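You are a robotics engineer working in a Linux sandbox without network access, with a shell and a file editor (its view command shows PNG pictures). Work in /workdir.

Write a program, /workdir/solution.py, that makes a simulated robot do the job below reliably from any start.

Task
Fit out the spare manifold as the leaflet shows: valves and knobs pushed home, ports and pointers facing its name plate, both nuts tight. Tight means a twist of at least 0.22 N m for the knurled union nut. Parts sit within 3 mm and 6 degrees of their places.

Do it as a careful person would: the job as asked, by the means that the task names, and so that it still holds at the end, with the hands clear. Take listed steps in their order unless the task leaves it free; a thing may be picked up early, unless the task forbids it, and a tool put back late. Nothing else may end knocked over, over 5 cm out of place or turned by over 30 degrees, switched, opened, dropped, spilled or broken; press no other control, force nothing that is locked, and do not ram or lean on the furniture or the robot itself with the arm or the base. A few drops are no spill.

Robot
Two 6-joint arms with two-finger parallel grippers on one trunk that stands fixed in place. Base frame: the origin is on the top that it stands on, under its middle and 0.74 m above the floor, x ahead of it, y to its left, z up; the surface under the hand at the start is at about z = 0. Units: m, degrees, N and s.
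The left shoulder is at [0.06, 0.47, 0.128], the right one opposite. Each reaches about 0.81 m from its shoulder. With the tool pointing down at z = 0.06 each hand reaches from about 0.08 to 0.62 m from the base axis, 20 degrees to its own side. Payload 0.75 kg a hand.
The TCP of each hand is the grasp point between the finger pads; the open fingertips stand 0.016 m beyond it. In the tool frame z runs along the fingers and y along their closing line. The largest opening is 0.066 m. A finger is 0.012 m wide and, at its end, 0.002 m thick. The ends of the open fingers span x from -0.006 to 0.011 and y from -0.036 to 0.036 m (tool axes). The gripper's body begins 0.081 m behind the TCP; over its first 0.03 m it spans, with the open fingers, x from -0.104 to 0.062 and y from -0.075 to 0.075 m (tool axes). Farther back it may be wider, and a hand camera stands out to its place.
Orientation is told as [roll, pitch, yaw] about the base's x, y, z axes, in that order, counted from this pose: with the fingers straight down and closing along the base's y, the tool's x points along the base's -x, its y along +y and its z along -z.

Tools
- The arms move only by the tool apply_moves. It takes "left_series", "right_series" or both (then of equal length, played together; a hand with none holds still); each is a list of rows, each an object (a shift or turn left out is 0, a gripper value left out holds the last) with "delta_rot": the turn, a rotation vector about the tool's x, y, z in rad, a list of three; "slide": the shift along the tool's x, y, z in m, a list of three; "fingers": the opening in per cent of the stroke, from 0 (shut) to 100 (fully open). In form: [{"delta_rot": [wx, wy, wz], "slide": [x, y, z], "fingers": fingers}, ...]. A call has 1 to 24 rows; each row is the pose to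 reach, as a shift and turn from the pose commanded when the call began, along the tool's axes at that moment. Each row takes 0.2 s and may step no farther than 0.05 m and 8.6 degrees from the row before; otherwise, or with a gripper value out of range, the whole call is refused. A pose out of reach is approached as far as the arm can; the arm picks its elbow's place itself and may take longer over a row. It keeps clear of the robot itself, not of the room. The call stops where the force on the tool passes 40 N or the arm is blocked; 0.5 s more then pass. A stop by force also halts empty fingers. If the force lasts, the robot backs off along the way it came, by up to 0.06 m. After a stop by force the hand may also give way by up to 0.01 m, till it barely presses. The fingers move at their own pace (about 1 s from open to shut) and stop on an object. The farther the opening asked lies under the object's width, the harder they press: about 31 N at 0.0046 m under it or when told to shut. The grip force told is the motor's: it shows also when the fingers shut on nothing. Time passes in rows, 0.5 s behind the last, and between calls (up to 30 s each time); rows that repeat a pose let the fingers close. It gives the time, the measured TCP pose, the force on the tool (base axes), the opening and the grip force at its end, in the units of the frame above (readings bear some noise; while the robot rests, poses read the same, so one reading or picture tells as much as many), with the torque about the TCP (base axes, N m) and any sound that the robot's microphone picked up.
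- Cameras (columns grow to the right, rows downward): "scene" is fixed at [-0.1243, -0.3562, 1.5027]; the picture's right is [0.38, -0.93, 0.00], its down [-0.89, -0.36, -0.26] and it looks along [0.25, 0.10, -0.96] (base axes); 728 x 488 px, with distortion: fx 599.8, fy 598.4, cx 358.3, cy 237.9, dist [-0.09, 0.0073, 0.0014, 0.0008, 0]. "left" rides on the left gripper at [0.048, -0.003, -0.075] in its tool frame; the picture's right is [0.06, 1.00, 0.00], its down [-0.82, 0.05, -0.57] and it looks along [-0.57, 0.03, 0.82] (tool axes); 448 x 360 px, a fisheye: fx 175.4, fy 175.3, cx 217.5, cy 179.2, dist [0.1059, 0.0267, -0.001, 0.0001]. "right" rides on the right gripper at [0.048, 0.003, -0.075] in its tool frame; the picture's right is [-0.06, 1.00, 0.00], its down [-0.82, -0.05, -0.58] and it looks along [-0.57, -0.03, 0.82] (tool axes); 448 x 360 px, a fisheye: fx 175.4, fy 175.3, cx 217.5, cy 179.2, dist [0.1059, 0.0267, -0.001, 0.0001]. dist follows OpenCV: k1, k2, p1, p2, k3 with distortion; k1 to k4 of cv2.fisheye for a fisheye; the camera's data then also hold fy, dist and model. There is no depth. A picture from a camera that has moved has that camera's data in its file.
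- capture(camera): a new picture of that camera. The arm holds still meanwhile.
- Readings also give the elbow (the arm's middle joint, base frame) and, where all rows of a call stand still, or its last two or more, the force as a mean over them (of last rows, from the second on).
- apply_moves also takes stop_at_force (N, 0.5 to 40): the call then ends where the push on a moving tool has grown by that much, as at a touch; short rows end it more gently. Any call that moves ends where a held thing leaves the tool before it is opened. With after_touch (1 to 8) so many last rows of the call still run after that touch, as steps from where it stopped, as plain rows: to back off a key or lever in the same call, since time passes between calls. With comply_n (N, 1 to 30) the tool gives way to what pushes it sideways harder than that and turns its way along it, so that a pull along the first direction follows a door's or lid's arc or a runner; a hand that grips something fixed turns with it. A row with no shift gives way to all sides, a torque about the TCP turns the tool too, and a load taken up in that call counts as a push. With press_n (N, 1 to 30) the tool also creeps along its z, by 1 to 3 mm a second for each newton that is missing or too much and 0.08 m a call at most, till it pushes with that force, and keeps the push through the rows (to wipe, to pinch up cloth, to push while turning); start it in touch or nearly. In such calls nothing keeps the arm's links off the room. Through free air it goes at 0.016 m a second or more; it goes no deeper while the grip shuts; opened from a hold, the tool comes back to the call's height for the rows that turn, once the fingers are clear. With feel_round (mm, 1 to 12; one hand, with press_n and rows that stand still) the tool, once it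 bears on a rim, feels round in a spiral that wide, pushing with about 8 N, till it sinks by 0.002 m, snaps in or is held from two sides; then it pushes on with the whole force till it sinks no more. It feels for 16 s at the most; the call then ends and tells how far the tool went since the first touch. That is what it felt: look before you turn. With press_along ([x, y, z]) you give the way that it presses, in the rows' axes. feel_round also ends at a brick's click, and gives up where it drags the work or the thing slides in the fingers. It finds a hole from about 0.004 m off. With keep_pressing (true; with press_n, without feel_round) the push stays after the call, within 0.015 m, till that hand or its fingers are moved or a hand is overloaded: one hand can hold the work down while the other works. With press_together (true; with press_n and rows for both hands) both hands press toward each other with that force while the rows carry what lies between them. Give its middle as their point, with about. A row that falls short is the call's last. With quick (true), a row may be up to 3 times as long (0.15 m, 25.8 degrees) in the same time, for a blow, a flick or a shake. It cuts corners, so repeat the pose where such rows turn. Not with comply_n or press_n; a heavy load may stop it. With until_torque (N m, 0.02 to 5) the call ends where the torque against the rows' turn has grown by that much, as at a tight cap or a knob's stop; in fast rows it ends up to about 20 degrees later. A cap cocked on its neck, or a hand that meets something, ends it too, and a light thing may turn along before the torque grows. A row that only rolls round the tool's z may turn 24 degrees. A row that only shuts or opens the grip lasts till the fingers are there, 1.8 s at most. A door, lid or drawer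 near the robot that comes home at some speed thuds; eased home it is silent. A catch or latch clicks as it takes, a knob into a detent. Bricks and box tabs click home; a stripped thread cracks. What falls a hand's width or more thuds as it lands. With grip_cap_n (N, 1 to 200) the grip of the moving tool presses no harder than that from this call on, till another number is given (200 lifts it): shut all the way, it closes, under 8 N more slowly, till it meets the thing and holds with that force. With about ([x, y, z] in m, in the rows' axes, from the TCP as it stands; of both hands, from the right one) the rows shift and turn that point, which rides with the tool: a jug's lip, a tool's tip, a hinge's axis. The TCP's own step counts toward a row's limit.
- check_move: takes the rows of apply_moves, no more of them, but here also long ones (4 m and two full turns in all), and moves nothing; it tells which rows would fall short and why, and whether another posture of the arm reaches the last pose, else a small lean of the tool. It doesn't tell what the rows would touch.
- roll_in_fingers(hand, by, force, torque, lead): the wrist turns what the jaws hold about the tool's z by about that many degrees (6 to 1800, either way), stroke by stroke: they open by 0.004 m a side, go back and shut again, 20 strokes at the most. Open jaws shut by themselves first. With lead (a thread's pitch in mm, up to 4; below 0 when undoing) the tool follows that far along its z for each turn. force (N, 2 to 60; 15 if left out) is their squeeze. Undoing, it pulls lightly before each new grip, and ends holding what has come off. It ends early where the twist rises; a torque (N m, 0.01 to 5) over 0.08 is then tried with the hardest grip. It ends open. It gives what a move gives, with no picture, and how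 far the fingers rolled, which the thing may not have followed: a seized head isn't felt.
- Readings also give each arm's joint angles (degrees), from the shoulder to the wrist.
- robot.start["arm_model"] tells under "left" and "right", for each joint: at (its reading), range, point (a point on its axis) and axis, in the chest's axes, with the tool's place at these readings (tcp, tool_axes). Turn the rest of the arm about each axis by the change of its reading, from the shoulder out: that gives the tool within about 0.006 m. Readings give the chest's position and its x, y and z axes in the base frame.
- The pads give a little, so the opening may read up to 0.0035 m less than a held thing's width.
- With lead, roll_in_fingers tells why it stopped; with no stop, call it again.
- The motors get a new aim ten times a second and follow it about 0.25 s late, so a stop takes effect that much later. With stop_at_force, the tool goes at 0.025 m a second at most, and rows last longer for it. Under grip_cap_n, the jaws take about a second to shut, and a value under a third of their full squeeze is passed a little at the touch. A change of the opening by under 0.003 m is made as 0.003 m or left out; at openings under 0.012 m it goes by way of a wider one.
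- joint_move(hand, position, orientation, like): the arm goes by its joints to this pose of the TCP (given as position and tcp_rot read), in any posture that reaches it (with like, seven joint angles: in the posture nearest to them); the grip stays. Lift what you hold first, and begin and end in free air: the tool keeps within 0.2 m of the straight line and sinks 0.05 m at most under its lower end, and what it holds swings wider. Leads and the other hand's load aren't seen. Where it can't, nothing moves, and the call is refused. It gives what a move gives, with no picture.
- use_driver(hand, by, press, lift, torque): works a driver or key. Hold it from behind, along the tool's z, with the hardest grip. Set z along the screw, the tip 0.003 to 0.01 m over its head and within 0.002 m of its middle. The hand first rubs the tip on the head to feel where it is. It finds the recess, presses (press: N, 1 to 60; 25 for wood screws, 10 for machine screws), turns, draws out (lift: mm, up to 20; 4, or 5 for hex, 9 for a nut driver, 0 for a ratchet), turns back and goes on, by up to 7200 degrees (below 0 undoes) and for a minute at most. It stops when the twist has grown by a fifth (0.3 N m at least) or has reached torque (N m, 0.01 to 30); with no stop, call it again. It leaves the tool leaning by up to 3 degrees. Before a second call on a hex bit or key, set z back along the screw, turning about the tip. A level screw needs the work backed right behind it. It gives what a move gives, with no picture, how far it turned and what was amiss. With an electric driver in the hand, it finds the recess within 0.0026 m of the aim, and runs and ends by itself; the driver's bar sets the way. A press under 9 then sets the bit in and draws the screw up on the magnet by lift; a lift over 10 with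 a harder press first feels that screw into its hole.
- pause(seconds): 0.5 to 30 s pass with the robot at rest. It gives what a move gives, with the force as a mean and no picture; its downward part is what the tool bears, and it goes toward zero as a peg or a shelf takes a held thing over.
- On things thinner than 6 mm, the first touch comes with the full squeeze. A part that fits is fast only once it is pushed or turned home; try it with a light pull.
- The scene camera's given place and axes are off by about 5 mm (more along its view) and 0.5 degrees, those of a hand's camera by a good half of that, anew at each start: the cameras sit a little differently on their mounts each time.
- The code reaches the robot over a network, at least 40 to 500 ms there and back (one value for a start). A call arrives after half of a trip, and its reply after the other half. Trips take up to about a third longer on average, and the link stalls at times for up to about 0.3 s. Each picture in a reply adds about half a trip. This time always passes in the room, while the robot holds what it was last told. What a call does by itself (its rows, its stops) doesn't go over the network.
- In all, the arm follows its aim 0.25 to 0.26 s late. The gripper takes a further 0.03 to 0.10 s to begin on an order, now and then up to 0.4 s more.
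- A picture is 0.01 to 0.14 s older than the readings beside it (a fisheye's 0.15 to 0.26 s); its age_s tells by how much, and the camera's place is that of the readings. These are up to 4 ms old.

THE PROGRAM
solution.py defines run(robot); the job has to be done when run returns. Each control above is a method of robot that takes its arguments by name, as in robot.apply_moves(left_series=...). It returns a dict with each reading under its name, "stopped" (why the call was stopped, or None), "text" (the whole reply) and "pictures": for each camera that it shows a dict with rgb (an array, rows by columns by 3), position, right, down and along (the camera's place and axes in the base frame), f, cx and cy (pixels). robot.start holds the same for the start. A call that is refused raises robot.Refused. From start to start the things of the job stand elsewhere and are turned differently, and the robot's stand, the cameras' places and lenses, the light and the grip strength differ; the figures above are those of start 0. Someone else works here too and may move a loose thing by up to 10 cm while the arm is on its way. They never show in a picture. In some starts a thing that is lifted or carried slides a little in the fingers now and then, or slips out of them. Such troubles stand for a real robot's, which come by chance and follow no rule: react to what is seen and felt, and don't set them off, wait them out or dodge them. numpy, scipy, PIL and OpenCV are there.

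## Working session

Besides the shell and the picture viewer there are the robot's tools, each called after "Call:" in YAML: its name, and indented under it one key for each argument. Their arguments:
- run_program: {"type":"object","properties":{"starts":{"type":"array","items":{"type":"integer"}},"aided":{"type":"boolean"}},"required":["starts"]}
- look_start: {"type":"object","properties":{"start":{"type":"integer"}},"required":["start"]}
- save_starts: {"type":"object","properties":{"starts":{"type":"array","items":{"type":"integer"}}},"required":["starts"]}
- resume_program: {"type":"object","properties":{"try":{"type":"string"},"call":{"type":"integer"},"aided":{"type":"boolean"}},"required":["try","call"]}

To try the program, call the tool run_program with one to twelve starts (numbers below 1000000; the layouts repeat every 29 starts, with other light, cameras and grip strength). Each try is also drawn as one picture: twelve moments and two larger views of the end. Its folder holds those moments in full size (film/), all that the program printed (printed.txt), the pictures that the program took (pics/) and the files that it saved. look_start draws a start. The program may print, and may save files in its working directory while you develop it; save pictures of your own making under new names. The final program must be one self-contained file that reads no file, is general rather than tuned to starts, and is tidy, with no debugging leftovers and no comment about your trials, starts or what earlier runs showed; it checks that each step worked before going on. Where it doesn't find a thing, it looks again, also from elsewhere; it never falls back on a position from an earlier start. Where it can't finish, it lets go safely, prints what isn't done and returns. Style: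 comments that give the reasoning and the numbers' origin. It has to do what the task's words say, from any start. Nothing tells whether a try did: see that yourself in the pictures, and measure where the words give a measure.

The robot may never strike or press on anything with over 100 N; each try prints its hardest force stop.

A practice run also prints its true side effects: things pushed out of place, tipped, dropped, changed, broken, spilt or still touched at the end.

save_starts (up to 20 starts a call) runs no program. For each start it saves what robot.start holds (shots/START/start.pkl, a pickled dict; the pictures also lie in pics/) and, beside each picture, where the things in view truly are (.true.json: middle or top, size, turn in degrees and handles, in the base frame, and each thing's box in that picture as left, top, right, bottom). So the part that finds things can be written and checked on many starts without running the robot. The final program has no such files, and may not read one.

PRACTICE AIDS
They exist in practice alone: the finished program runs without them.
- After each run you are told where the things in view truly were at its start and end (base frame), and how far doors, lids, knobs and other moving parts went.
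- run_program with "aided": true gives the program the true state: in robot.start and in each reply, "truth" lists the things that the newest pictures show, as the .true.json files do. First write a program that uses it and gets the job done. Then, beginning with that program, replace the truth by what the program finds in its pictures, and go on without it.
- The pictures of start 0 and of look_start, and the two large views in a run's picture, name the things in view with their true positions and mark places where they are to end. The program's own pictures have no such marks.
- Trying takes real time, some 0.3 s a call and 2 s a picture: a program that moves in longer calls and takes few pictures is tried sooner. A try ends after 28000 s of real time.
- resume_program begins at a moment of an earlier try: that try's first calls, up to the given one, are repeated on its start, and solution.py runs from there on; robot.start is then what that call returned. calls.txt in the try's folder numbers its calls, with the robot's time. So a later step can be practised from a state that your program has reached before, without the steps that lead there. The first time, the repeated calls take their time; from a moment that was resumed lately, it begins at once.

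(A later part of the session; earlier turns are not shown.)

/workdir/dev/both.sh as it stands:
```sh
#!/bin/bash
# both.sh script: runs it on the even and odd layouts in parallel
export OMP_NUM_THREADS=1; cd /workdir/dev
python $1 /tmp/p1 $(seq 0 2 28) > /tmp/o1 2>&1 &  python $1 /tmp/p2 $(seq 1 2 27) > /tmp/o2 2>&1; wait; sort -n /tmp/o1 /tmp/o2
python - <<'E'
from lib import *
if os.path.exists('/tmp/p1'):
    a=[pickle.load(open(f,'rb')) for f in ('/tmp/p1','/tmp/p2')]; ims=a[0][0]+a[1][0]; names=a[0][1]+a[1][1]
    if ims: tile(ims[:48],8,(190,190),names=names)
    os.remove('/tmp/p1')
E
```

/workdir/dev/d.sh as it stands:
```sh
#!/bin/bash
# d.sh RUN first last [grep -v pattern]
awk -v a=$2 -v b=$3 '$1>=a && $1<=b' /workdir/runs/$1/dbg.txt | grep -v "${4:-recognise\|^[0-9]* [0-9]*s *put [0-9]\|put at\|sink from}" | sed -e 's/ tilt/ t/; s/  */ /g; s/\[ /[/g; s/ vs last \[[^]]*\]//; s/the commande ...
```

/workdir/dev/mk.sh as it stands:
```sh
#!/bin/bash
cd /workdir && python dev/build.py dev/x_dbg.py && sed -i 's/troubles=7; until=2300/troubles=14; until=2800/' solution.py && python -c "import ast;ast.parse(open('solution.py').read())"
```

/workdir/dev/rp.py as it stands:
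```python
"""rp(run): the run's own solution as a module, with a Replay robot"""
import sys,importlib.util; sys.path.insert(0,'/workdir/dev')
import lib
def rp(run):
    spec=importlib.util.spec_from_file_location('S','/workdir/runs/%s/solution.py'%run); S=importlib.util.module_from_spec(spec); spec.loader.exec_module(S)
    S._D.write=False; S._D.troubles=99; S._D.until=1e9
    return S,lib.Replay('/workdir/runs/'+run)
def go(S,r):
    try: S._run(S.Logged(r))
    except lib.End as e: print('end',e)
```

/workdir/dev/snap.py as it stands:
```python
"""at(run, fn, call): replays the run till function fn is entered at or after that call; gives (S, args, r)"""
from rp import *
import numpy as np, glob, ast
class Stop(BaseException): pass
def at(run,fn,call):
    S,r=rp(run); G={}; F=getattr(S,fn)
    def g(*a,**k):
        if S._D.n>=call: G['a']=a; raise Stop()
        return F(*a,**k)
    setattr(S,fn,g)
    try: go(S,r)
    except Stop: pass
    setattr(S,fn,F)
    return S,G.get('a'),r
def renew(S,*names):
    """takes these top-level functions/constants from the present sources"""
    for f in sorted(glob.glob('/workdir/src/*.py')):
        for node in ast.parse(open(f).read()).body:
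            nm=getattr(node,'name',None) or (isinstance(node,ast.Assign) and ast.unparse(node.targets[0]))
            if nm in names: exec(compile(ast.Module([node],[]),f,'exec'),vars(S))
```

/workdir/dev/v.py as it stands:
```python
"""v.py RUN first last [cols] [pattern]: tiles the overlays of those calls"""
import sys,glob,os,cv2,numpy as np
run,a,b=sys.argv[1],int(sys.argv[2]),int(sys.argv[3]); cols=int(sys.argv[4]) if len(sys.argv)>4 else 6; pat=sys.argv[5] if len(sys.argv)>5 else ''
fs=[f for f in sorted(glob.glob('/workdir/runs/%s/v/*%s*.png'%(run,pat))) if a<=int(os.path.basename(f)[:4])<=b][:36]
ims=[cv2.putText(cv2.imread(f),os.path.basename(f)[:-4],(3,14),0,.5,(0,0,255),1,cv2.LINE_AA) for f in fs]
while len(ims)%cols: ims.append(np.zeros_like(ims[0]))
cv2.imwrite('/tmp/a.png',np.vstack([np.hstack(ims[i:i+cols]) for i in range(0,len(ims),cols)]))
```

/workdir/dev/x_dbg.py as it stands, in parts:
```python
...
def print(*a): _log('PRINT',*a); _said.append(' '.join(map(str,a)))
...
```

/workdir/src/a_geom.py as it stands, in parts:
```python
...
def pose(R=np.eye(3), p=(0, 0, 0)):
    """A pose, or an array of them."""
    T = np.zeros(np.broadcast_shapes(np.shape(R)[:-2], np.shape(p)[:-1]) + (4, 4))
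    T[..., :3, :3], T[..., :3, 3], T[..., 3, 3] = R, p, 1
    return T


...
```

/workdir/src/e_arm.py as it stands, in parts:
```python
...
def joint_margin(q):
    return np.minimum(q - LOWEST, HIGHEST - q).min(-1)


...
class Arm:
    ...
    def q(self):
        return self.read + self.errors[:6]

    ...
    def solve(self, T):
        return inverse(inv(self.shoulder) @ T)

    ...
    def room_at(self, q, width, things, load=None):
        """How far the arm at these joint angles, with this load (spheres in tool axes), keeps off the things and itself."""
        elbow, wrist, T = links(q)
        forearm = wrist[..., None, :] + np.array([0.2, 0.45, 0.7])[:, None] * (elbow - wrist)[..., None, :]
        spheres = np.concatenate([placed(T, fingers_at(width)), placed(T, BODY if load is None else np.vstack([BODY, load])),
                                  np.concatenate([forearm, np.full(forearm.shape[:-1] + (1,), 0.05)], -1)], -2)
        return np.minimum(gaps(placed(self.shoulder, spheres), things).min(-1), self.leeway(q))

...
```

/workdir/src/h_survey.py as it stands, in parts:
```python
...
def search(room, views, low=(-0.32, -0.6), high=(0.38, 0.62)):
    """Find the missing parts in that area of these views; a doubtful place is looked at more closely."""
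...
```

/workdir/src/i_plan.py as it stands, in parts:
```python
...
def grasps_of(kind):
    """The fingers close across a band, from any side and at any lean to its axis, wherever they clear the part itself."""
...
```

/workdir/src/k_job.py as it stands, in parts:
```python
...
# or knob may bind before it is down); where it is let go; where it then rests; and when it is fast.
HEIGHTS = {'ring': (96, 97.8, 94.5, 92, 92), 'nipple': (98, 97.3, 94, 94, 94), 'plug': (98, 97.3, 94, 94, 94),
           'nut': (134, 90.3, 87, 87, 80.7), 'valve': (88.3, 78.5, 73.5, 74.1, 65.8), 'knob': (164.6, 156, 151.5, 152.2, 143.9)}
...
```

```bash
cd /workdir/dev; export OMP_NUM_THREADS=1; cat > t59.py <<'E'
from snap import *
import pickle
S,a,r=at('038_start313','plan_for',188)
room,kind,holds,goals,things=a
print([(h[0].name,len(h[1])) for h in holds])
part=[p for p in room.parts if p.kind=='nipple'][0]
print([(t.kind,(t.pose[:3,3]*1e3).round()) for t in room.fixed])
arm=room.arms[0]; g=S.grasps_of('nipple'); tools=part.pose@g['pose']; q=arm.solve(tools); m=S.joint_margin(q)
down=tools[:,2,2]<.05
ok=down&(m>0); print(len(g),down.sum(),ok.sum())
for i in np.flatnonzero(ok)[:40]:
    print(tools[i,:3,2].round(2),(q[i]/S.DEG).round(),[ (t.kind,round(1e3*float(arm.room_at(q[i],g['width'][i]+.008,[t])))) for t in things if arm.room_at(q[i],g['width'][i]+.008,[t])<min(.003,arm.room_at(q[i],g['width'][i]+.008,[])-1e-5)], round(1e3*float(arm.room_at(q[i],g['width'][i]+.008,[]))))
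E
python t59.py 2>&1 | tail -45; ls ../runs/038_start313/pics | tail -3; ls ../runs/038_start313/film
```

```text
[('left', 0), ('right', 0)]
[('manifold', array([0., 0., 0.])), ('mast', array([-285.,   73.,   -0.])), ('arm', array([-225.,  543.,    0.])), ('arm', array([-225., -397.,    0.])), ('board', array([ 53., 297.,   0.])), ('board', array([  59., -347.,    0.])), ('cartridge', array([ -5., 421.,  -0.])), ('trap', array([  5., 572.,  -1.])), ('leaflet', array([248.,   0.,  -8.])), ('leaflet', array([245., 575.,   1.]))]
1200 936 111
[ 0.6 -0.8 -0. ] [ -10.   62.   66. -124.   54.  139.] [('leaflet', -89)] -43
[ 0.8 -0.6 -0. ] [ -16.   57.   77. -150.   48.  158.] [('leaflet', -62)] -42
[ 1.   0.1 -0. ] [ -33.   61.   68.  126.   53. -141.] [] -41
[ 0.6 -0.8 -0.3] [ -11.   56.   66. -105.   42.  122.] [('leaflet', -70)] -16
[ 0.8 -0.6 -0.3] [ -16.   51.   77. -133.   30.  143.] [('leaflet', -46)] -16
[ 0.9 -0.1 -0.3] [ -28.   51.   77.  137.   28. -147.] [] -15
[ 0.9  0.1 -0.3] [ -33.   55.   68.  106.   40. -124.] [('leaflet', -25)] -15
[ 0.5 -0.7 -0.5] [-12.  54.  60. -71.  37.  90.] [('leaflet', -58)] 12
[ 0.7 -0.5 -0.5] [-17.  49.  70. -81.  19.  90.] [('leaflet', -39)] 12
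[ 0.8 -0.1 -0.5] [-27.  49.  70.  80.  16. -90.] [('leaflet', -2), ('leaflet', -9)] 13
[ 0.8  0.1 -0.5] [-31.  53.  61.  71.  34. -89.] [('leaflet', -24)] 13
[ 0.8  0.3 -0.5] [-34.  63.  42.  62.  54. -87.] [('leaflet', -42)] 13
[ 0.4 -0.6 -0.7] [-14.  58.  44. -38.  47.  56.] [('leaflet', -44)] 16
[ 0.6 -0.4 -0.7] [-18.  52.  55. -27.  33.  37.] [('leaflet', -30)] 16
[ 0.6 -0.3 -0.7] [-22.  51.  58.  -3.  27.   3.] [('leaflet', -22)] 16
[ 0.7 -0.1 -0.7] [-25.  52.  55.  23.  32. -33.] [('leaflet', -4), ('leaflet', -7)] 16
[ 0.7  0.1 -0.7] [-29.  57.  46.  35.  45. -54.] [('leaflet', -22)] 16
[ 0.5 -0.1 -0.9] [-24.  63.  28.   9.  61. 161.] [('leaflet', -7), ('leaflet', -6)] 16
[ 0.7  0.1 -0.7] [-29.  56.  49.  37.  43. 123.] [('leaflet', -23)] 15
[ 0.4 -0.6 -0.7] [ -14.   57.   47.  -39.   45. -121.] [('leaflet', -68)] 13
[ 0.6 -0.4 -0.7] [ -18.   52.   58.  -29.   31. -141.] [('leaflet', -41)] 14
[ 0.7 -0.1 -0.7] [-26.  51.  58.  25.  30. 145.] [('leaflet', -4), ('leaflet', -8)] 15
[ 0.8  0.1 -0.5] [-31.  53.  63.  73.  34.  88.] [('leaflet', -24)] -21
[ 0.8  0.3 -0.5] [-35.  63.  44.  63.  53.  92.] [('leaflet', -43)] -21
[ 0.5 -0.7 -0.5] [-12.  54.  61. -73.  36. -88.] [('leaflet', -73)] -23
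[ 0.7 -0.5 -0.5] [-16.  49.  71. -85.  19. -85.] [('leaflet', -45)] -22
[ 0.8 -0.1 -0.5] [-27.  49.  72.  85.  16.  85.] [] -21
[ 0.9  0.1 -0.3] [-33.  56.  68. 107.  40.  55.] [] -56
[ 0.6 -0.8 -0.3] [ -11.   57.   67. -106.   42.  -57.] [('leaflet', -72)] -57
[ 0.8 -0.6 -0.3] [ -16.   52.   77. -135.   31.  -36.] [] -57
[ 0.9 -0.1 -0.3] [-28.  52.  78. 138.  29.  32.] [] -56
[ 1.   0.1 -0. ] [-33.  62.  67. 126.  53.  38.] [] -86
[ 0.6 -0.8 -0. ] [ -10.   63.   65. -125.   55.  -41.] [('leaflet', -93)] -88
[ 0.8 -0.6 -0. ] [ -16.   59.   76. -150.   49.  -22.] [] -87
[ 0.6 -0.8 -0. ] [ -10.   62.   67. -124.   55.  139.] [('leaflet', -87)] -42
[ 0.8 -0.6 -0. ] [ -15.   57.   78. -150.   49.  158.] [('leaflet', -60)] -42
[ 1.   0.1 -0. ] [ -33.   61.   69.  126.   54. -142.] [] -41
[ 0.6 -0.8 -0.3] [ -11.   56.   67. -105.   42.  122.] [('leaflet', -73)] -15
[ 0.8 -0.6 -0.3] [ -16.   51.   78. -134.   30.  143.] [('leaflet', -48)] -15
[ 0.9 -0.1 -0.3] [ -28.   50.   78.  137.   29. -147.] [] -14
323_right.png
325_right.json
325_right.png
00_0s.png
01_22s.png
02_46s.png
03_65s.png
04_123s.png
05_148s.png
06_187s.png
07_234s.png
08_299s.png
09_358s.png
10_445s.png
11_495s.png
```

View /workdir/runs/038_start313/film/09_358s.png

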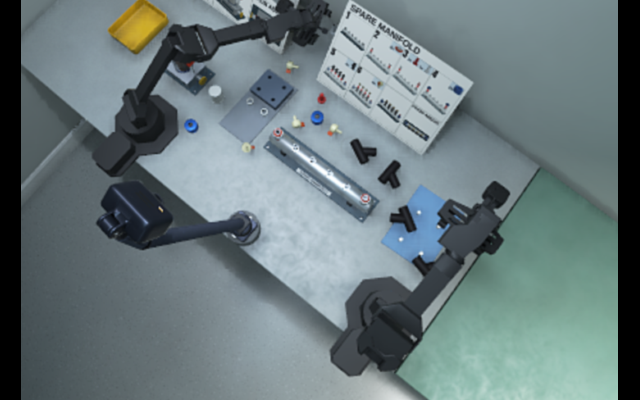

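```bash
cd /workdir; ls -t runs/038_start313/pics/*scene.png; ls runs/038_start313/pics/ | grep png | sed -n 62,85p | tr '\n' ' '; grep -c capture runs/038_start313/calls.txt; awk '$1<=188 && /capture/' runs/038_start313/calls.txt | wc -l
```

```text
runs/038_start313/pics/000_scene.png
runs/038_start313/pics/004_scene.png
160_left.png 163_left.png 164_left.png 166_left.png 168_left.png 174_right.png 180_right.png 183_right.png 185_right.png 190_right.png 192_right.png 196_left.png 199_left.png 201_left.png 204_left.png 207_left.png 210_left.png 214_left.png 216_left.png 218_left.png 221_left.png 225_left.png 228_left.png 231_left.png 110
77
```

```bash
cd /workdir; W=190 dev/d.sh 038_start311 245 310 'anchor\|closed in\|HEARD\|recognise' | head -30;  W=170 dev/d.sh 038_start309 405 560 'anchor\|closed in\|HEARD\|recognise\|sink from' | head -56
```

```text
249 search done; missing [] cpu 60
249 PRINT left union nut: a nipple was not where it had been seen
251 take left nut[0.7 162. 100.3] t1 hd90 s1.09(e0.72) err[0.7 0. 2.3] tt0 ty-2 band [0. 0. 15.] lean 0 cost 0.0 toolz [-0. -0. -1.]
254 last look nut[-0.1 162.3 99.5] t1 hd90 s1.01(e0.66) err[-0.1 0.3 1.5] tt0 ty-2
259 held w38.2 vs plan [1.7 0. 1.1 -0. -0.6 0.1] nut[-0.7 162.9 147.5] t1 hd90 s1.02(e0.58) err[-0.7 0.9 1.5] tt0 ty-3 
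259 STAGE
261 held w38.2 vs plan [1.7 0. 1.1 -0. -0.6 0.1] nut[-84.7 394.8 28.2] t0 hd52 s1.06(e0.59) err[-0.7 -0.2 1.2] tt1 ty-41 
263 sink from [1.3 2. 4.7] q [-34.8 -20.8 152.9 -0.4 48.5 -26.6]
264 sunk [0.6 2. 1.2] F [-0.6 2.4 15.5] w38.2
266 == fasten left centring ring turned 0.0 False
272 examine left centring ring z95.9 xy [2.4 -10.6] ring[2.4 151.5 95.9] t1 hd179 s1.22(e0.62) err[0.4 0.5 -0.1] tt0 ty-26 3
272 PRINT left centring ring: the left centring ring does not sit right
277 examine left centring ring z96.1 xy [2.5 -10.5] ring[2.5 151.6 96.1] t1 hd-180 s1.11(e0.58) err[0.5 0.6 0.1] tt0 ty-26 3
277 PRINT left centring ring: the left centring ring does not sit right
277 == bring left centring ring
281 take left ring[2.3 151.4 96.7] t1 hd-172 s1.44(e0.77) err[0.3 0.4 0.7] tt0 ty-26 band [0. 0. 0.] lean 0 cost 0.1 toolz [-0. -0. -1.]
283 last look ring[2.4 151.5 96.5] t1 hd-172 s1.57(e0.71) err[0.4 0.5 0.5] tt0 ty-26
288 held w24.4 vs plan [-0.6 0. -0.8 -0.7 -0. 0. ] ring[0.6 152. 147.1] t1 hd-172 s1.27(e0.62) err[-0.4 -0. 1.1] tt0 ty-26 
288 put 24
290 held w24.4 vs plan [-0.6 0. -0.8 -0.7 -0. 0. ] ring[1.7 164.3 110.8] t0 hd-45 s1.27(e0.62) err[-0.3 0.3 0.8] tt1 ty102 
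292 held w24.4 vs plan [-0.6 0. -0.8 -0.7 -0. 0. ] ring[0.7 162.6 110.7] t0 hd-45 s1.25(e0.61) err[-0.3 0.6 0.7] tt1 ty102 
294 sink from [0. 0.3 4.8] q [-56.2 9.7 100.4 -0.1 69.5 -101.3]
295 sunk [-0.6 1. -0.1] F [2.1 -1.6 7.5] w24.4
300 examine left centring ring z91.9 xy [0.2 0.2] ring[0.2 162.3 91.9] t0 hd-180 s1.45(e0.73) err[0.2 0.3 -0.1] tt0 ty101 2
300 == bring hose nipple
304 LOSE nipple[47.6 315.2 22.7] t36 hd-9 s1.07(e0.54) err[56.6 75.2 -3.3] tt0 ty-53
304 forget nipple[47.6 315.2 22.7] t36 hd-9 s1.07(e0.54) err[56.6 75.2 -3.3] tt0 ty-53
310 search done; missing [] cpu 80
310 PRINT hose nipple: a nipple was not where it had been seen
310 == bring hose nipple
406 above right q [63.7 30.6 49.5 -0.2 99.9 3.8]
416 examine valve 1 z73.7 xy [-0.1 -0.1] valve[-18.8 96.5 112.8] t1 hd179 s1.50(e0.79) axerr[0.2 0.6 -0.2] tt1 dh0 2
416 == fasten valve 1 turned -0.6 False
418 above right q [64.1 30.8 46.2 -0.1 102.8 -115.8]
421 press 12 [-3.3 95.3 167.1] F [6.5 10.5 15.1] w19.7
422 press 18 [-3.3 94.8 162.2] F [1.1 0.1 13.6] w19.7
423 press 23 [-3.3 95.2 160.8] F [-1.7 -2.5 24.7] w20.4
428 examine valve 1 z66.0 xy [-0. 0.3] valve[-18.9 96.1 104.9] t1 hd179 s1.41(e0.76) axerr[0.1 -0.1 -0.1] tt0 dh-1 2
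428 == fasten valve 1 turned -0.6 True
428 == bring knob 1
431 take left knob[-75.5 319.6 15.6] t90 hd166 s1.12(e0.48) err[-0.5 1.6 -2.4] tt90 ty166 band [0. 0. 7.] lean 75 cost 1.3 toolz [-0.1 -0.2 -1. ]
437 last look knob[-77.3 317.4 17.9] t90 hd166 s1.94(e0.69) err[-2.3 -0.6 -0.1] tt90 ty166
442 held w27.3 vs plan [0.1 0.3 -0. 0.9 -0.1 1.7] knob[-77.2 317.5 67. ] t90 hd165 s1.69(e0.58) err[-1.2 0.5 -0. ] tt90 ty166 
442 put 24
446 held w27.3 vs plan [0.1 0.3 -0. 0.9 -0.1 1.7] knob[-1.3 90.8 177.1] t0 hd-75 s1.63(e0.61) axerr[-0.4 -0.2 0.1] tt1 dh1 
449 held w27.3 vs plan [1.9 0.1 2.7 6.4 -1.5 3. ] knob[-1.1 89.5 165.5] t1 hd-81 s1.21(e0.45) axerr[-2.6 -2.4 -2.5] tt1 dh-5 
453 sunk [0. -0.6 10.9] F [1.7 2.1 11.8] w27.3
456 held w27.3 vs plan [-0.4 0.1 5.6 6.4 -5. 2. ] knob[-4. 88.8 177.5] t3 hd-90 s1.37(e0.49) axerr[-5.6 -4.2 -1.5] tt2 dh-4 
458 held w27.3 vs plan [-0.4 0.1 5.6 6.4 -5. 2. ] knob[0.1 90.8 167.5] t1 hd-90 s1.34(e0.49) axerr[-5.5 -4.2 -1.5] tt6 dh-4 
462 sunk [-0.6 0.4 12.1] F [4.3 -0.9 14.1] w27.3
465 held w27.3 vs plan [-0.4 0.1 5.6 6.4 -5. 2. ] knob[0.5 91. 174.8] t0 hd-90 s1.38(e0.51) axerr[-6.1 -4. -1.2] tt6 dh-4 
469 held w27.3 vs plan [-0.4 0.1 5.6 6.4 -5. 2. ] knob[0.8 90.7 167.7] t0 hd-90 s1.28(e0.47) axerr[-4.8 -4.3 -1.3] tt5 dh-4 
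472 sunk [-1. -0.1 11.5] F [4.2 -1.5 13.2] w27.3
475 held w27.3 vs plan [-0.4 0.1 5.6 6.4 -5. 2. ] knob[0.1 90.3 175.8] t0 hd-90 s1.37(e0.51) axerr[-5.5 -3.7 -1.2] tt6 dh-4 
477 held w27.3 vs plan [-0.4 0.1 5.6 6.4 -5. 2. ] knob[-0.8 90.6 167.8] t0 hd-90 s1.33(e0.49) axerr[-5.4 -3.4 -1.2] tt6 dh-4 
480 sunk [-0.3 -0.3 11.8] F [11.2 -6.1 17.8] w27.3
483 held w27.3 vs plan [-0.4 0.1 5.6 6.4 -5. 2. ] knob[-0.4 90.9 175.4] t0 hd-90 s1.40(e0.52) axerr[-6. -3.1 -0.6] tt6 dh-4 
486 held w27.3 vs plan [-0.4 0.1 5.6 6.4 -5. 2. ] knob[-0.1 90.5 168. ] t0 hd-90 s1.34(e0.50) axerr[-5.7 -3.5 -2. ] tt6 dh-4 
489 sunk [-0.1 0.2 11.4] F [10.4 -4.5 16.9] w27.3
492 held w27.3 vs plan [-0.4 0.1 5.6 6.4 -5. 2. ] knob[-1. 91.1 175.3] t0 hd-90 s1.38(e0.51) axerr[-5.6 -3.8 -1.7] tt6 dh-4 
494 held w27.3 vs plan [-0.4 0.1 5.6 6.4 -5. 2. ] knob[-0.3 91.3 167.6] t0 hd-90 s1.27(e0.47) axerr[-5.9 -3.6 -1.4] tt6 dh-4 
498 sunk [-0.7 0.6 12. ] F [2.1 1.1 13.8] w27.3
501 held w27.3 vs plan [-0.4 0.1 5.6 6.4 -5. 2. ] knob[0.5 91.3 177.3] t0 hd-90 s1.40(e0.52) axerr[-6.1 -3.6 -1.7] tt6 dh-4 
503 held w27.3 vs plan [-0.4 0.1 5.6 6.4 -5. 2. ] knob[0.8 90.1 168.2] t0 hd-90 s1.28(e0.47) axerr[-5.9 -3.9 -0.8] tt6 dh-3 
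507 sunk [-0.2 0.4 11.5] F [8.7 -4.5 15.1] w27.3
510 held w27.3 vs plan [-0.4 0.1 5.6 6.4 -5. 2. ] knob[-0.3 90.5 177.1] t0 hd-90 s1.36(e0.50) axerr[-6. -3.5 -1.9] tt6 dh-4 
512 held w27.3 vs plan [-0.4 0.1 5.6 6.4 -5. 2. ] knob[-0.2 91. 168.9] t0 hd-90 s1.23(e0.46) axerr[-5.8 -4. -2.1] tt6 dh-4 
515 sunk [-0.4 0.6 11.6] F [4.2 -0.2 12. ] w27.3
516 PRINT knob 1: the knob did not go down into its place
516 == put aside
517 held w27.3 vs plan [-0.4 0.1 5.6 6.4 -5. 2. ] knob[2.9 93.1 174.4] t1 hd-90 s1.22(e0.45) axerr[-5.8 -3.9 -3.6] tt6 dh-3 
517 STAGE
521 held w27.3 vs plan [1.7 -0.1 4.4 2.9 -0.5 0.4] knob[-167.2 251.1 31.3] t94 hd125 s1.78(e0.66) err[-1.2 0.1 -1.7] tt94 ty114 
523 sunk [-0.8 -0. -0.3] F [1.9 -0.4 6.1] w27.3
525 == bring knob 1
529 take right knob[-165.7 254.1 12.2] t90 hd121 s1.12(e0.48) err[-0.7 0.1 0.2] tt90 ty122 band [0. 0. 7.] lean 90 cost 0.9 toolz [-0.2 0.3 -0.9]
533 last look knob[-165.6 253.7 11.8] t90 hd122 s1.42(e0.53) err[-0.6 -0.3 -0.2] tt90 ty122
538 held w27.5 vs plan [1.1 0.1 0.4 0.3 0.4 0.8] knob[-166.5 255.5 61. ] t91 hd122 s1.75(e0.61) err[-0.5 -0.5 -0. ] tt90 ty122 
538 put 24
541 held w27.5 vs plan [1.1 0.1 0.4 0.3 0.4 0.8] knob[-6.8 95.8 175.5] t1 hd-180 s1.95(e0.70) axerr[0.2 -0.3 0.5] tt1 dh-1 
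544 held w27.5 vs plan [1.1 0.1 0.4 0.3 0.4 0.8] knob[-5.5 96.2 168.2] t0 hd-180 s1.89(e0.69) axerr[0.5 0.2 1.2] tt1 dh-1 
548 STOPPED stopped in row 3 (right hand): it sank and bears again, or is held from two sides; 
548 press 6 [7.5 87.6 164.4] F [-1.7 -0.5 -0.4] w27.5
548 sunk [-0.5 -0.4 0.8] F [-1.7 -0.5 -0.4] w27.5
551 FAKE ('knob 1', 0) lose
551 LOSE knob[-5.5 96. 150.8] t0 hd180 s1.12(e0.48) axerr[0.5 -0. 0.8] tt2 dh0
```

```bash
cd /workdir; python dev/v.py 038_start309 442 460 5 held; python - <<'E'
import cv2
a=cv2.imread('/tmp/a.png'); print(a.shape); cv2.imwrite('/tmp/a.png',cv2.resize(a,None,fx=1.3,fy=1.3,interpolation=cv2.INTER_CUBIC))
E
```

```text
(240, 1200, 3)
```

View /tmp/a.png

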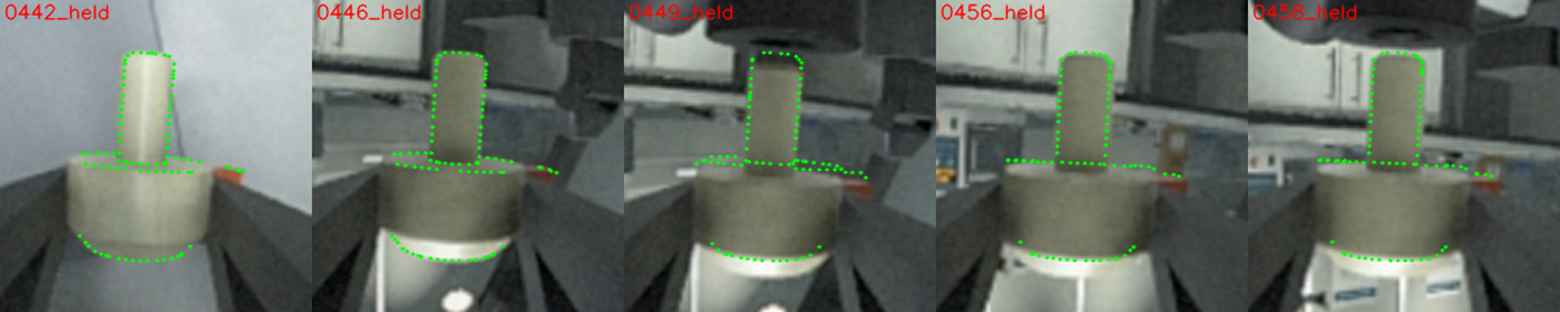

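```bash
cd /workdir; cat > dev/t60.py <<'E'
import glob,re,collections
c=collections.defaultdict(list)
for f in sorted(glob.glob('runs/0[23]*/dbg.txt')):
    if f<'runs/025' or '035_start165' in f or '036_start31' in f: continue
    n=0; stage=False
    for l in open(f):
        if m:=re.search(r'take \w+ (\w+)\[',l): kind=m[1]; n=0
        if 'STAGE' in l: stage=True
        if re.search(r' put \d+',l): stage=False; n=0; at=l.split()[0]
        if 'sunk' in l and not stage: n+=1
        if n and ('examine' in l or 'PRINT' in l or 'FAKE' in l):
            c[kind,n,'PRINT' in l].append(f.split('/')[1][:3]+'/'+f.split('/')[1][9:]+':'+at); n=0
for k in sorted(c): print(k,len(c[k]),c[k] if k[1]>1 else '')
E
python dev/t60.py
```

```text
('knob', 1, False) 161 
('knob', 2, False) 3 ['027/109:576', '030/129:626', '036/309:827']
('knob', 4, False) 1 ['025/39:612']
('knob', 8, True) 2 ['035/168:732', '038/309:442']
('nipple', 1, False) 69 
('nipple', 6, False) 1 ['038/311:131']
('nut', 1, False) 109 
('plug', 1, False) 56 
('plug', 2, False) 1 ['029/125:141']
('ring', 1, False) 109 
('ring', 4, False) 2 ['028/113:236', '038/310:92']
('valve', 1, False) 159 
('valve', 2, False) 7 ['025/39:358', '025/45:375', '027/113:343', '027/113:411', '029/117:564', '029/123:381', '035/168:668']
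('valve', 3, False) 1 ['035/160:708']
('valve', 4, False) 1 ['035/164:548']
('valve', 7, False) 1 ['035/164:431']
```

```bash
cd /workdir; W=170 dev/d.sh 038_start311 120 185 'anchor\|closed in\|HEARD\|recognise\|sink from' | head -30;  W=170 dev/d.sh 038_start310 80 130 'anchor\|closed in\|HEARD\|recognise\|sink from' | head -24; W=170 dev/d.sh 035_start164 420 490 'anchor\|closed in\|HEARD\|recognise\|sink from' | head -30
```

```text
120 examine right centring ring z91.6 xy [0.2 -0.4] ring[0.2 -162.5 91.6] t1 hd-180 s1.12(e0.67) err[0.2 -0.5 -0.4] tt0 ty92 2
120 == bring hose nipple
123 take left nipple[-231.6 163.5 20. ] t0 hd-0 s1.30(e0.61) err[-0.6 -0.5 0. ] tt0 ty42 band [0. 0. 25.] lean 0 cost 0.0 toolz [0. 0. -1.]
126 last look nipple[-232. 162.9 20.3] t1 hd-0 s1.09(e0.58) err[-1. -1.1 0.3] tt0 ty42
131 held w12.4 vs plan [-0.9 1.3 -1.4 -0. 0.1 0.2] nipple[-231.3 163.7 70. ] t1 hd-0 s0.23(e0.12) err[-0.3 -1.3 13. ] tt2 ty45 
131 put 24
135 held w12.4 vs plan [-0.9 1.3 -1.4 -0. 0.1 0.2] nipple[-0.8 163.1 133.3] t0 hd105 s0.33(e0.19) err[1.2 0.1 12.3] tt3 ty150 
138 held w12.4 vs plan [-0.9 1.3 -1.4 -0. 0.1 0.2] nipple[-0.7 162.3 132.8] t0 hd105 s0.33(e0.19) err[1.3 0.3 11.8] tt3 ty150 
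141 sunk [1. -0.3 9.9] F [0.7 -1.3 21.4] w12.4
144 held w12.4 vs plan [-0.9 1.3 -1.4 -0. 0.1 0.2] nipple[-0.4 164.9 131.8] t0 hd-120 s0.12(e0.07) err[-1.4 0.9 9.8] tt1 ty-74 
146 held w12.4 vs plan [-0.9 1.3 -1.4 -0. 0.1 0.2] nipple[-0.3 162.4 132.3] t0 hd-120 s0.11(e0.06) err[-1.3 1.4 9.3] tt2 ty-74 
148 sunk [0.1 -0.1 8. ] F [2. -3.2 21.7] w12.4
151 held w12.4 vs plan [-0.9 1.3 -1.4 -0. 0.1 0.2] nipple[-1.4 162.2 132.3] t0 hd150 s0.29(e0.18) err[-0.4 1.2 8.3] tt2 ty-165 
153 held w12.4 vs plan [-0.9 1.3 -1.4 -0. 0.1 0.2] nipple[-0.3 162.3 132.6] t0 hd150 s0.29(e0.18) err[-0.3 1.3 8.6] tt2 ty-164 
155 sunk [-0.3 0.3 7.1] F [1.7 -2.8 22.3] w12.4
158 held w12.4 vs plan [-0.9 1.3 -1.4 -0. 0.1 0.2] nipple[-1.5 160.7 132. ] t0 hd120 s0.30(e0.20) err[1.5 0.7 7. ] tt1 ty165 
160 held w12.4 vs plan [-0.9 1.3 -1.4 -0. 0.1 0.2] nipple[-0.4 162.8 131. ] t0 hd120 s0.24(e0.16) err[1.6 0.8 7. ] tt1 ty166 
163 sunk [2.1 -0.3 5.7] F [3.1 -4.1 17. ] w12.4
166 held w12.4 vs plan [4.3 -0. 8. -0.4 -21. 0.2] nipple[2. 161.9 122.9] t21 hd-122 s1.03(e0.52) err[-0. -3.1 -3.1] tt3 ty-74 
168 held w12.4 vs plan [4.3 -0. 8. -0.4 -21. 0.2] nipple[0.1 163. 131.8] t0 hd-120 s0.95(e0.44) err[0.1 -4. -1.2] tt19 ty-74 
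171 sunk [0.7 -1.5 4.2] F [3.6 -4. 14.7] w12.4
174 held w12.4 vs plan [-2.2 0.1 7.2 -0.7 -5.8 0.2] nipple[-0.9 168.2 129.3] t15 hd-106 s1.12(e0.58) err[-0.9 1.2 -2.7] tt15 ty-59 
177 held w12.4 vs plan [-2.2 0.1 7.2 -0.7 -5.8 0.2] nipple[0.4 162.5 131.7] t0 hd-105 s0.95(e0.54) err[-0.6 1.5 -3.3] tt1 ty-59 
180 sunk [-0.6 1. -0. ] F [1.6 -1.8 7.2] w12.4
185 examine hose nipple z94.5 xy [-0. -0.1] nipple[0. 162.1 114.5] t0 hd180 s1.33(e0.64) err[0. 0.1 0.5] tt0 ty-60 2
185 == bring blanking plug
82 take left ring[-49.4 366.8 6. ] t0 hd3 s1.05(e0.64) err[0.6 -0.2 0. ] tt0 ty134 band [0. 0. 0.] lean 0 cost 0.4 toolz [0. -0. -1.]
87 last look ring[-49.7 367.6 5.7] t1 hd3 s1.68(e0.83) err[0.3 0.6 -0.3] tt0 ty134
92 held w24.3 vs plan [0.3 0.1 -3. -0.2 1.1 0.1] ring[-50.4 368.6 56.6] t1 hd3 s1.41(e0.68) err[-0.4 1.6 0.6] tt0 ty134 
92 put 24
95 held w24.3 vs plan [0.3 0.1 -3. -0.2 1.1 0.1] ring[-2.5 160.8 109.4] t0 hd30 s1.04(e0.51) err[0.5 0.8 1.4] tt0 ty161 
97 held w24.3 vs plan [0.4 -0.1 -4.1 -0.8 2.4 0.1] ring[-1. 160.6 111.5] t2 hd30 s1.28(e0.60) err[-0. -0.4 2.5] tt0 ty161 
99 sunk [0.5 -0.7 3.7] F [7.2 -15.3 8.4] w24.3
102 held w24.3 vs plan [0.4 -0.1 -4.1 -0.8 2.4 0.1] ring[0.2 162. 109.6] t0 hd45 s1.26(e0.62) err[-0.8 0. 1.6] tt2 ty176 
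104 held w24.3 vs plan [0.4 -0.1 -4.1 -0.8 2.4 0.1] ring[-0.4 161.6 109.9] t0 hd45 s1.31(e0.65) err[-0.4 -0.4 1.9] tt2 ty176 
106 sunk [0.6 -0.7 3.5] F [5.1 -11.4 16.7] w24.3
109 held w24.3 vs plan [0.4 -0.1 -4.1 -0.8 2.4 0.1] ring[0.1 160.7 113.2] t0 hd45 s1.27(e0.64) err[-0.9 -0.3 1.2] tt2 ty176 
111 held w24.3 vs plan [0.4 -0.1 -4.1 -0.8 2.4 0.1] ring[0.6 162.6 109.4] t0 hd45 s1.23(e0.61) err[-0.4 -0.4 1.4] tt2 ty176 
113 sunk [-0.3 -0.5 3.5] F [4.4 -9.6 15.2] w24.3
116 held w24.3 vs plan [0.4 -0.1 -4.1 -0.8 2.4 0.1] ring[-0.2 161.7 111.4] t0 hd45 s1.20(e0.59) err[-0.2 -0.3 2.4] tt2 ty176 
118 held w24.3 vs plan [0.4 -0.1 -4.1 -0.8 2.4 0.1] ring[-1.1 162.4 109.7] t0 hd45 s1.16(e0.58) err[-0.1 -0.6 1.7] tt2 ty176 
120 sunk [-0.5 -1. 3.1] F [4.2 -11.7 16.3] w24.3
125 examine left centring ring z92.2 xy [-0.1 -0.8] ring[-0.1 161.3 92.2] t3 hd180 s1.52(e0.77) err[-0.1 -0.7 0.2] tt0 ty170 2
125 == bring right centring ring
128 take right ring[-208.2 308.9 6.1] t1 hd0 s1.13(e0.74) err[-1.2 -0.1 0.1] tt0 ty19 band [0. 0. 0.] lean 15 cost 0.9 toolz [-0.1 0.3 -1. ]
421 take right valve[-66.2 -213.8 17.7] t91 hd174 s1.36(e0.76) err[-0.2 -0.8 -0.3] tt90 ty174 band [0. 0. 14.] lean 75 cost 0.6 toolz [0.3 -0.3 -0.9]
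423 last look valve[-66.1 -213.9 18.1] t90 hd174 s1.28(e0.70) err[-0.1 -0.9 0.1] tt90 ty174
431 held w23.8 vs plan [-1.1 -0.1 -1. 0.1 -0.3 0.6] valve[-67.6 -213.1 67.9] t90 hd173 s1.43(e0.74) err[-0.6 -1.1 -0.1] tt90 ty174
431 put 17
435 held w26.6 vs plan [-1.1 -1.3 2.8 3.7 -5.5 1. ] valve[-5.1 14.3 137.6] t5 hd-108 s0.93(e0.49) axerr[-1.8 1.9 -1.4] tt1 dh-4
439 held w28.4 vs plan [-1.1 -1.3 2.8 3.7 -5.5 1. ] valve[-4.4 13.7 131. ] t0 hd-105 s0.92(e0.49) axerr[-1.2 1.4 -2. ] tt6 dh-4
442 sunk [0.7 -0.5 13.9] F [4.1 -0.9 16.9] w28.4
448 held w28.4 vs plan [-1.1 -1.3 2.8 3.7 -5.5 1. ] valve[-9.5 47. 139.4] t0 hd120 s0.74(e0.39) axerr[2.3 -0.7 -1.6] tt6 dh-4
452 held w28.4 vs plan [-1.1 -1.3 2.8 3.7 -5.5 1. ] valve[-9.6 48.2 131.6] t0 hd120 s0.75(e0.40) axerr[2.3 -0.5 -1.4] tt6 dh-4
455 sunk [1.2 0.7 13.9] F [-1.8 -4.3 15.3] w28.4
458 held w28.4 vs plan [-1.1 -1.3 2.8 3.7 -5.5 1. ] valve[-9.4 47.3 139.4] t0 hd120 s0.74(e0.40) axerr[2.5 -0.4 -1.6] tt6 dh-4
462 held w28.4 vs plan [-1.1 -1.3 2.8 3.7 -5.5 1. ] valve[-9. 47.9 129.6] t0 hd120 s0.76(e0.40) axerr[1.8 -0.8 -1.4] tt6 dh-4
466 sunk [0.6 -0.4 14. ] F [-5.2 -10.3 16.5] w28.4
469 held w28.4 vs plan [-1.1 -1.3 2.8 3.7 -5.5 1. ] valve[-9.3 47.2 140.6] t0 hd120 s0.71(e0.38) axerr[1.5 -0.6 -1.4] tt6 dh-4
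472 held w28.4 vs plan [-1.1 -1.3 2.8 3.7 -5.5 1. ] valve[-9.5 48.6 131.9] t0 hd120 s0.73(e0.39) axerr[2.4 -1.1 -2.1] tt6 dh-4
476 sunk [0.5 0.1 14.2] F [-4.4 -11.1 17.3] w28.4
479 held w28.4 vs plan [-1.1 -1.3 2.8 3.7 -5.5 1. ] valve[-10.1 48.4 140.8] t0 hd120 s0.71(e0.38) axerr[1.7 -0.3 -2.2] tt6 dh-4
483 held w28.4 vs plan [-1.1 -1.3 2.8 3.7 -5.5 1. ] valve[-9.4 48.3 131.2] t0 hd120 s0.76(e0.40) axerr[2.5 -0.4 -1.8] tt6 dh-4
486 sunk [0.4 0.8 14. ] F [-4.7 -6. 19.1] w28.4
489 held w28.4 vs plan [-1.1 -1.3 2.8 3.7 -5.5 1. ] valve[-10. 47.4 138.9] t1 hd120 s0.72(e0.38) axerr[1.9 -0.4 -2.1] tt6 dh-4
```

```bash
cd /workdir; export OMP_NUM_THREADS=1; sed -i "s/'ring': (96, 97.8, 94.5, 92, 92)/'ring': (96, 99.5, 94.5, 92, 92)/" src/k_job.py; dev/mk.sh; cat dev/t3.py | head -30; time dev/both.sh t3.py 2>&1 | cut -c1-160 | tail -40
```

```text
"""inventory on the cached surveys; refreshes the parts cache"""
import lib
from lib import *
for k in map(int,sys.argv[2:]):
    room,V,tr=cached(k); t=time.process_time(); n=[]
    lib.close_views=lambda room,p,d,c:n.append(1) or V
    search(room,V); pickle.dump([(p.kind,p.pose) for p in room.parts],open('/workdir/cache/parts%d.pkl'%k,'wb')); line=''
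    for p in room.parts:
        c=min((t for t in tr if NAMES.get(t['name'])==p.kind),key=lambda t:norm(t['at']-p.middle)); e=(p.middle-c['at'])*1e3; dt=angle_between(p.pose[:3,2],EZ)/DEG-c['tilt']
        if norm(e)>3.5 or abs(dt)>6 and not(p.kind=='ring' and c['tilt']>170): line+=' %s[%.0f %.0f %.0f tilt %.0f/%.0f s%.2f]'%(p.kind,*e,dt+c['tilt'],c['tilt'],sureness(p))
    print(k,'close',len(n),missing(room) or '',line,'%.0fs'%(time.process_time()-t),flush=True)
0 close 0   nut[2 1 -1 tilt 4/11 s1.48] 9s
1 close 0   8s
2 close 0   8s
3 close 0   8s
4 close 0   nut[-1 1 -5 tilt 5/15 s1.11] 10s
5 close 0   nut[2 -0 -2 tilt 2/12 s1.43] 9s
6 close 0   11s
7 close 0   9s
8 close 0   13s
9 close 5 ['nipple']  nut[1 1 -0 tilt 5/12 s1.43] 42s
10 close 0   9s
11 close 1   20s
12 close 0   ring[0 0 0 tilt 1/8 s1.61] 9s
13 close 1   13s
14 close 0   8s
15 close 0   10s
16 close 2   32s
17 close 0   9s
18 close 0   13s
19 close 1   knob[1 -3 -1 tilt 90/90 s1.24] ring[-0 1 -2 tilt 10/0 s1.07] 15s
20 close 0   9s
21 close 0   10s
22 close 0   14s
23 close 0   13s
24 close 0   9s
25 close 0   11s
26 close 0   10s
27 close 1   28s
28 close 0   9s
real	3m30.531s
user	6m24.354s
sys	0m0.675s
```

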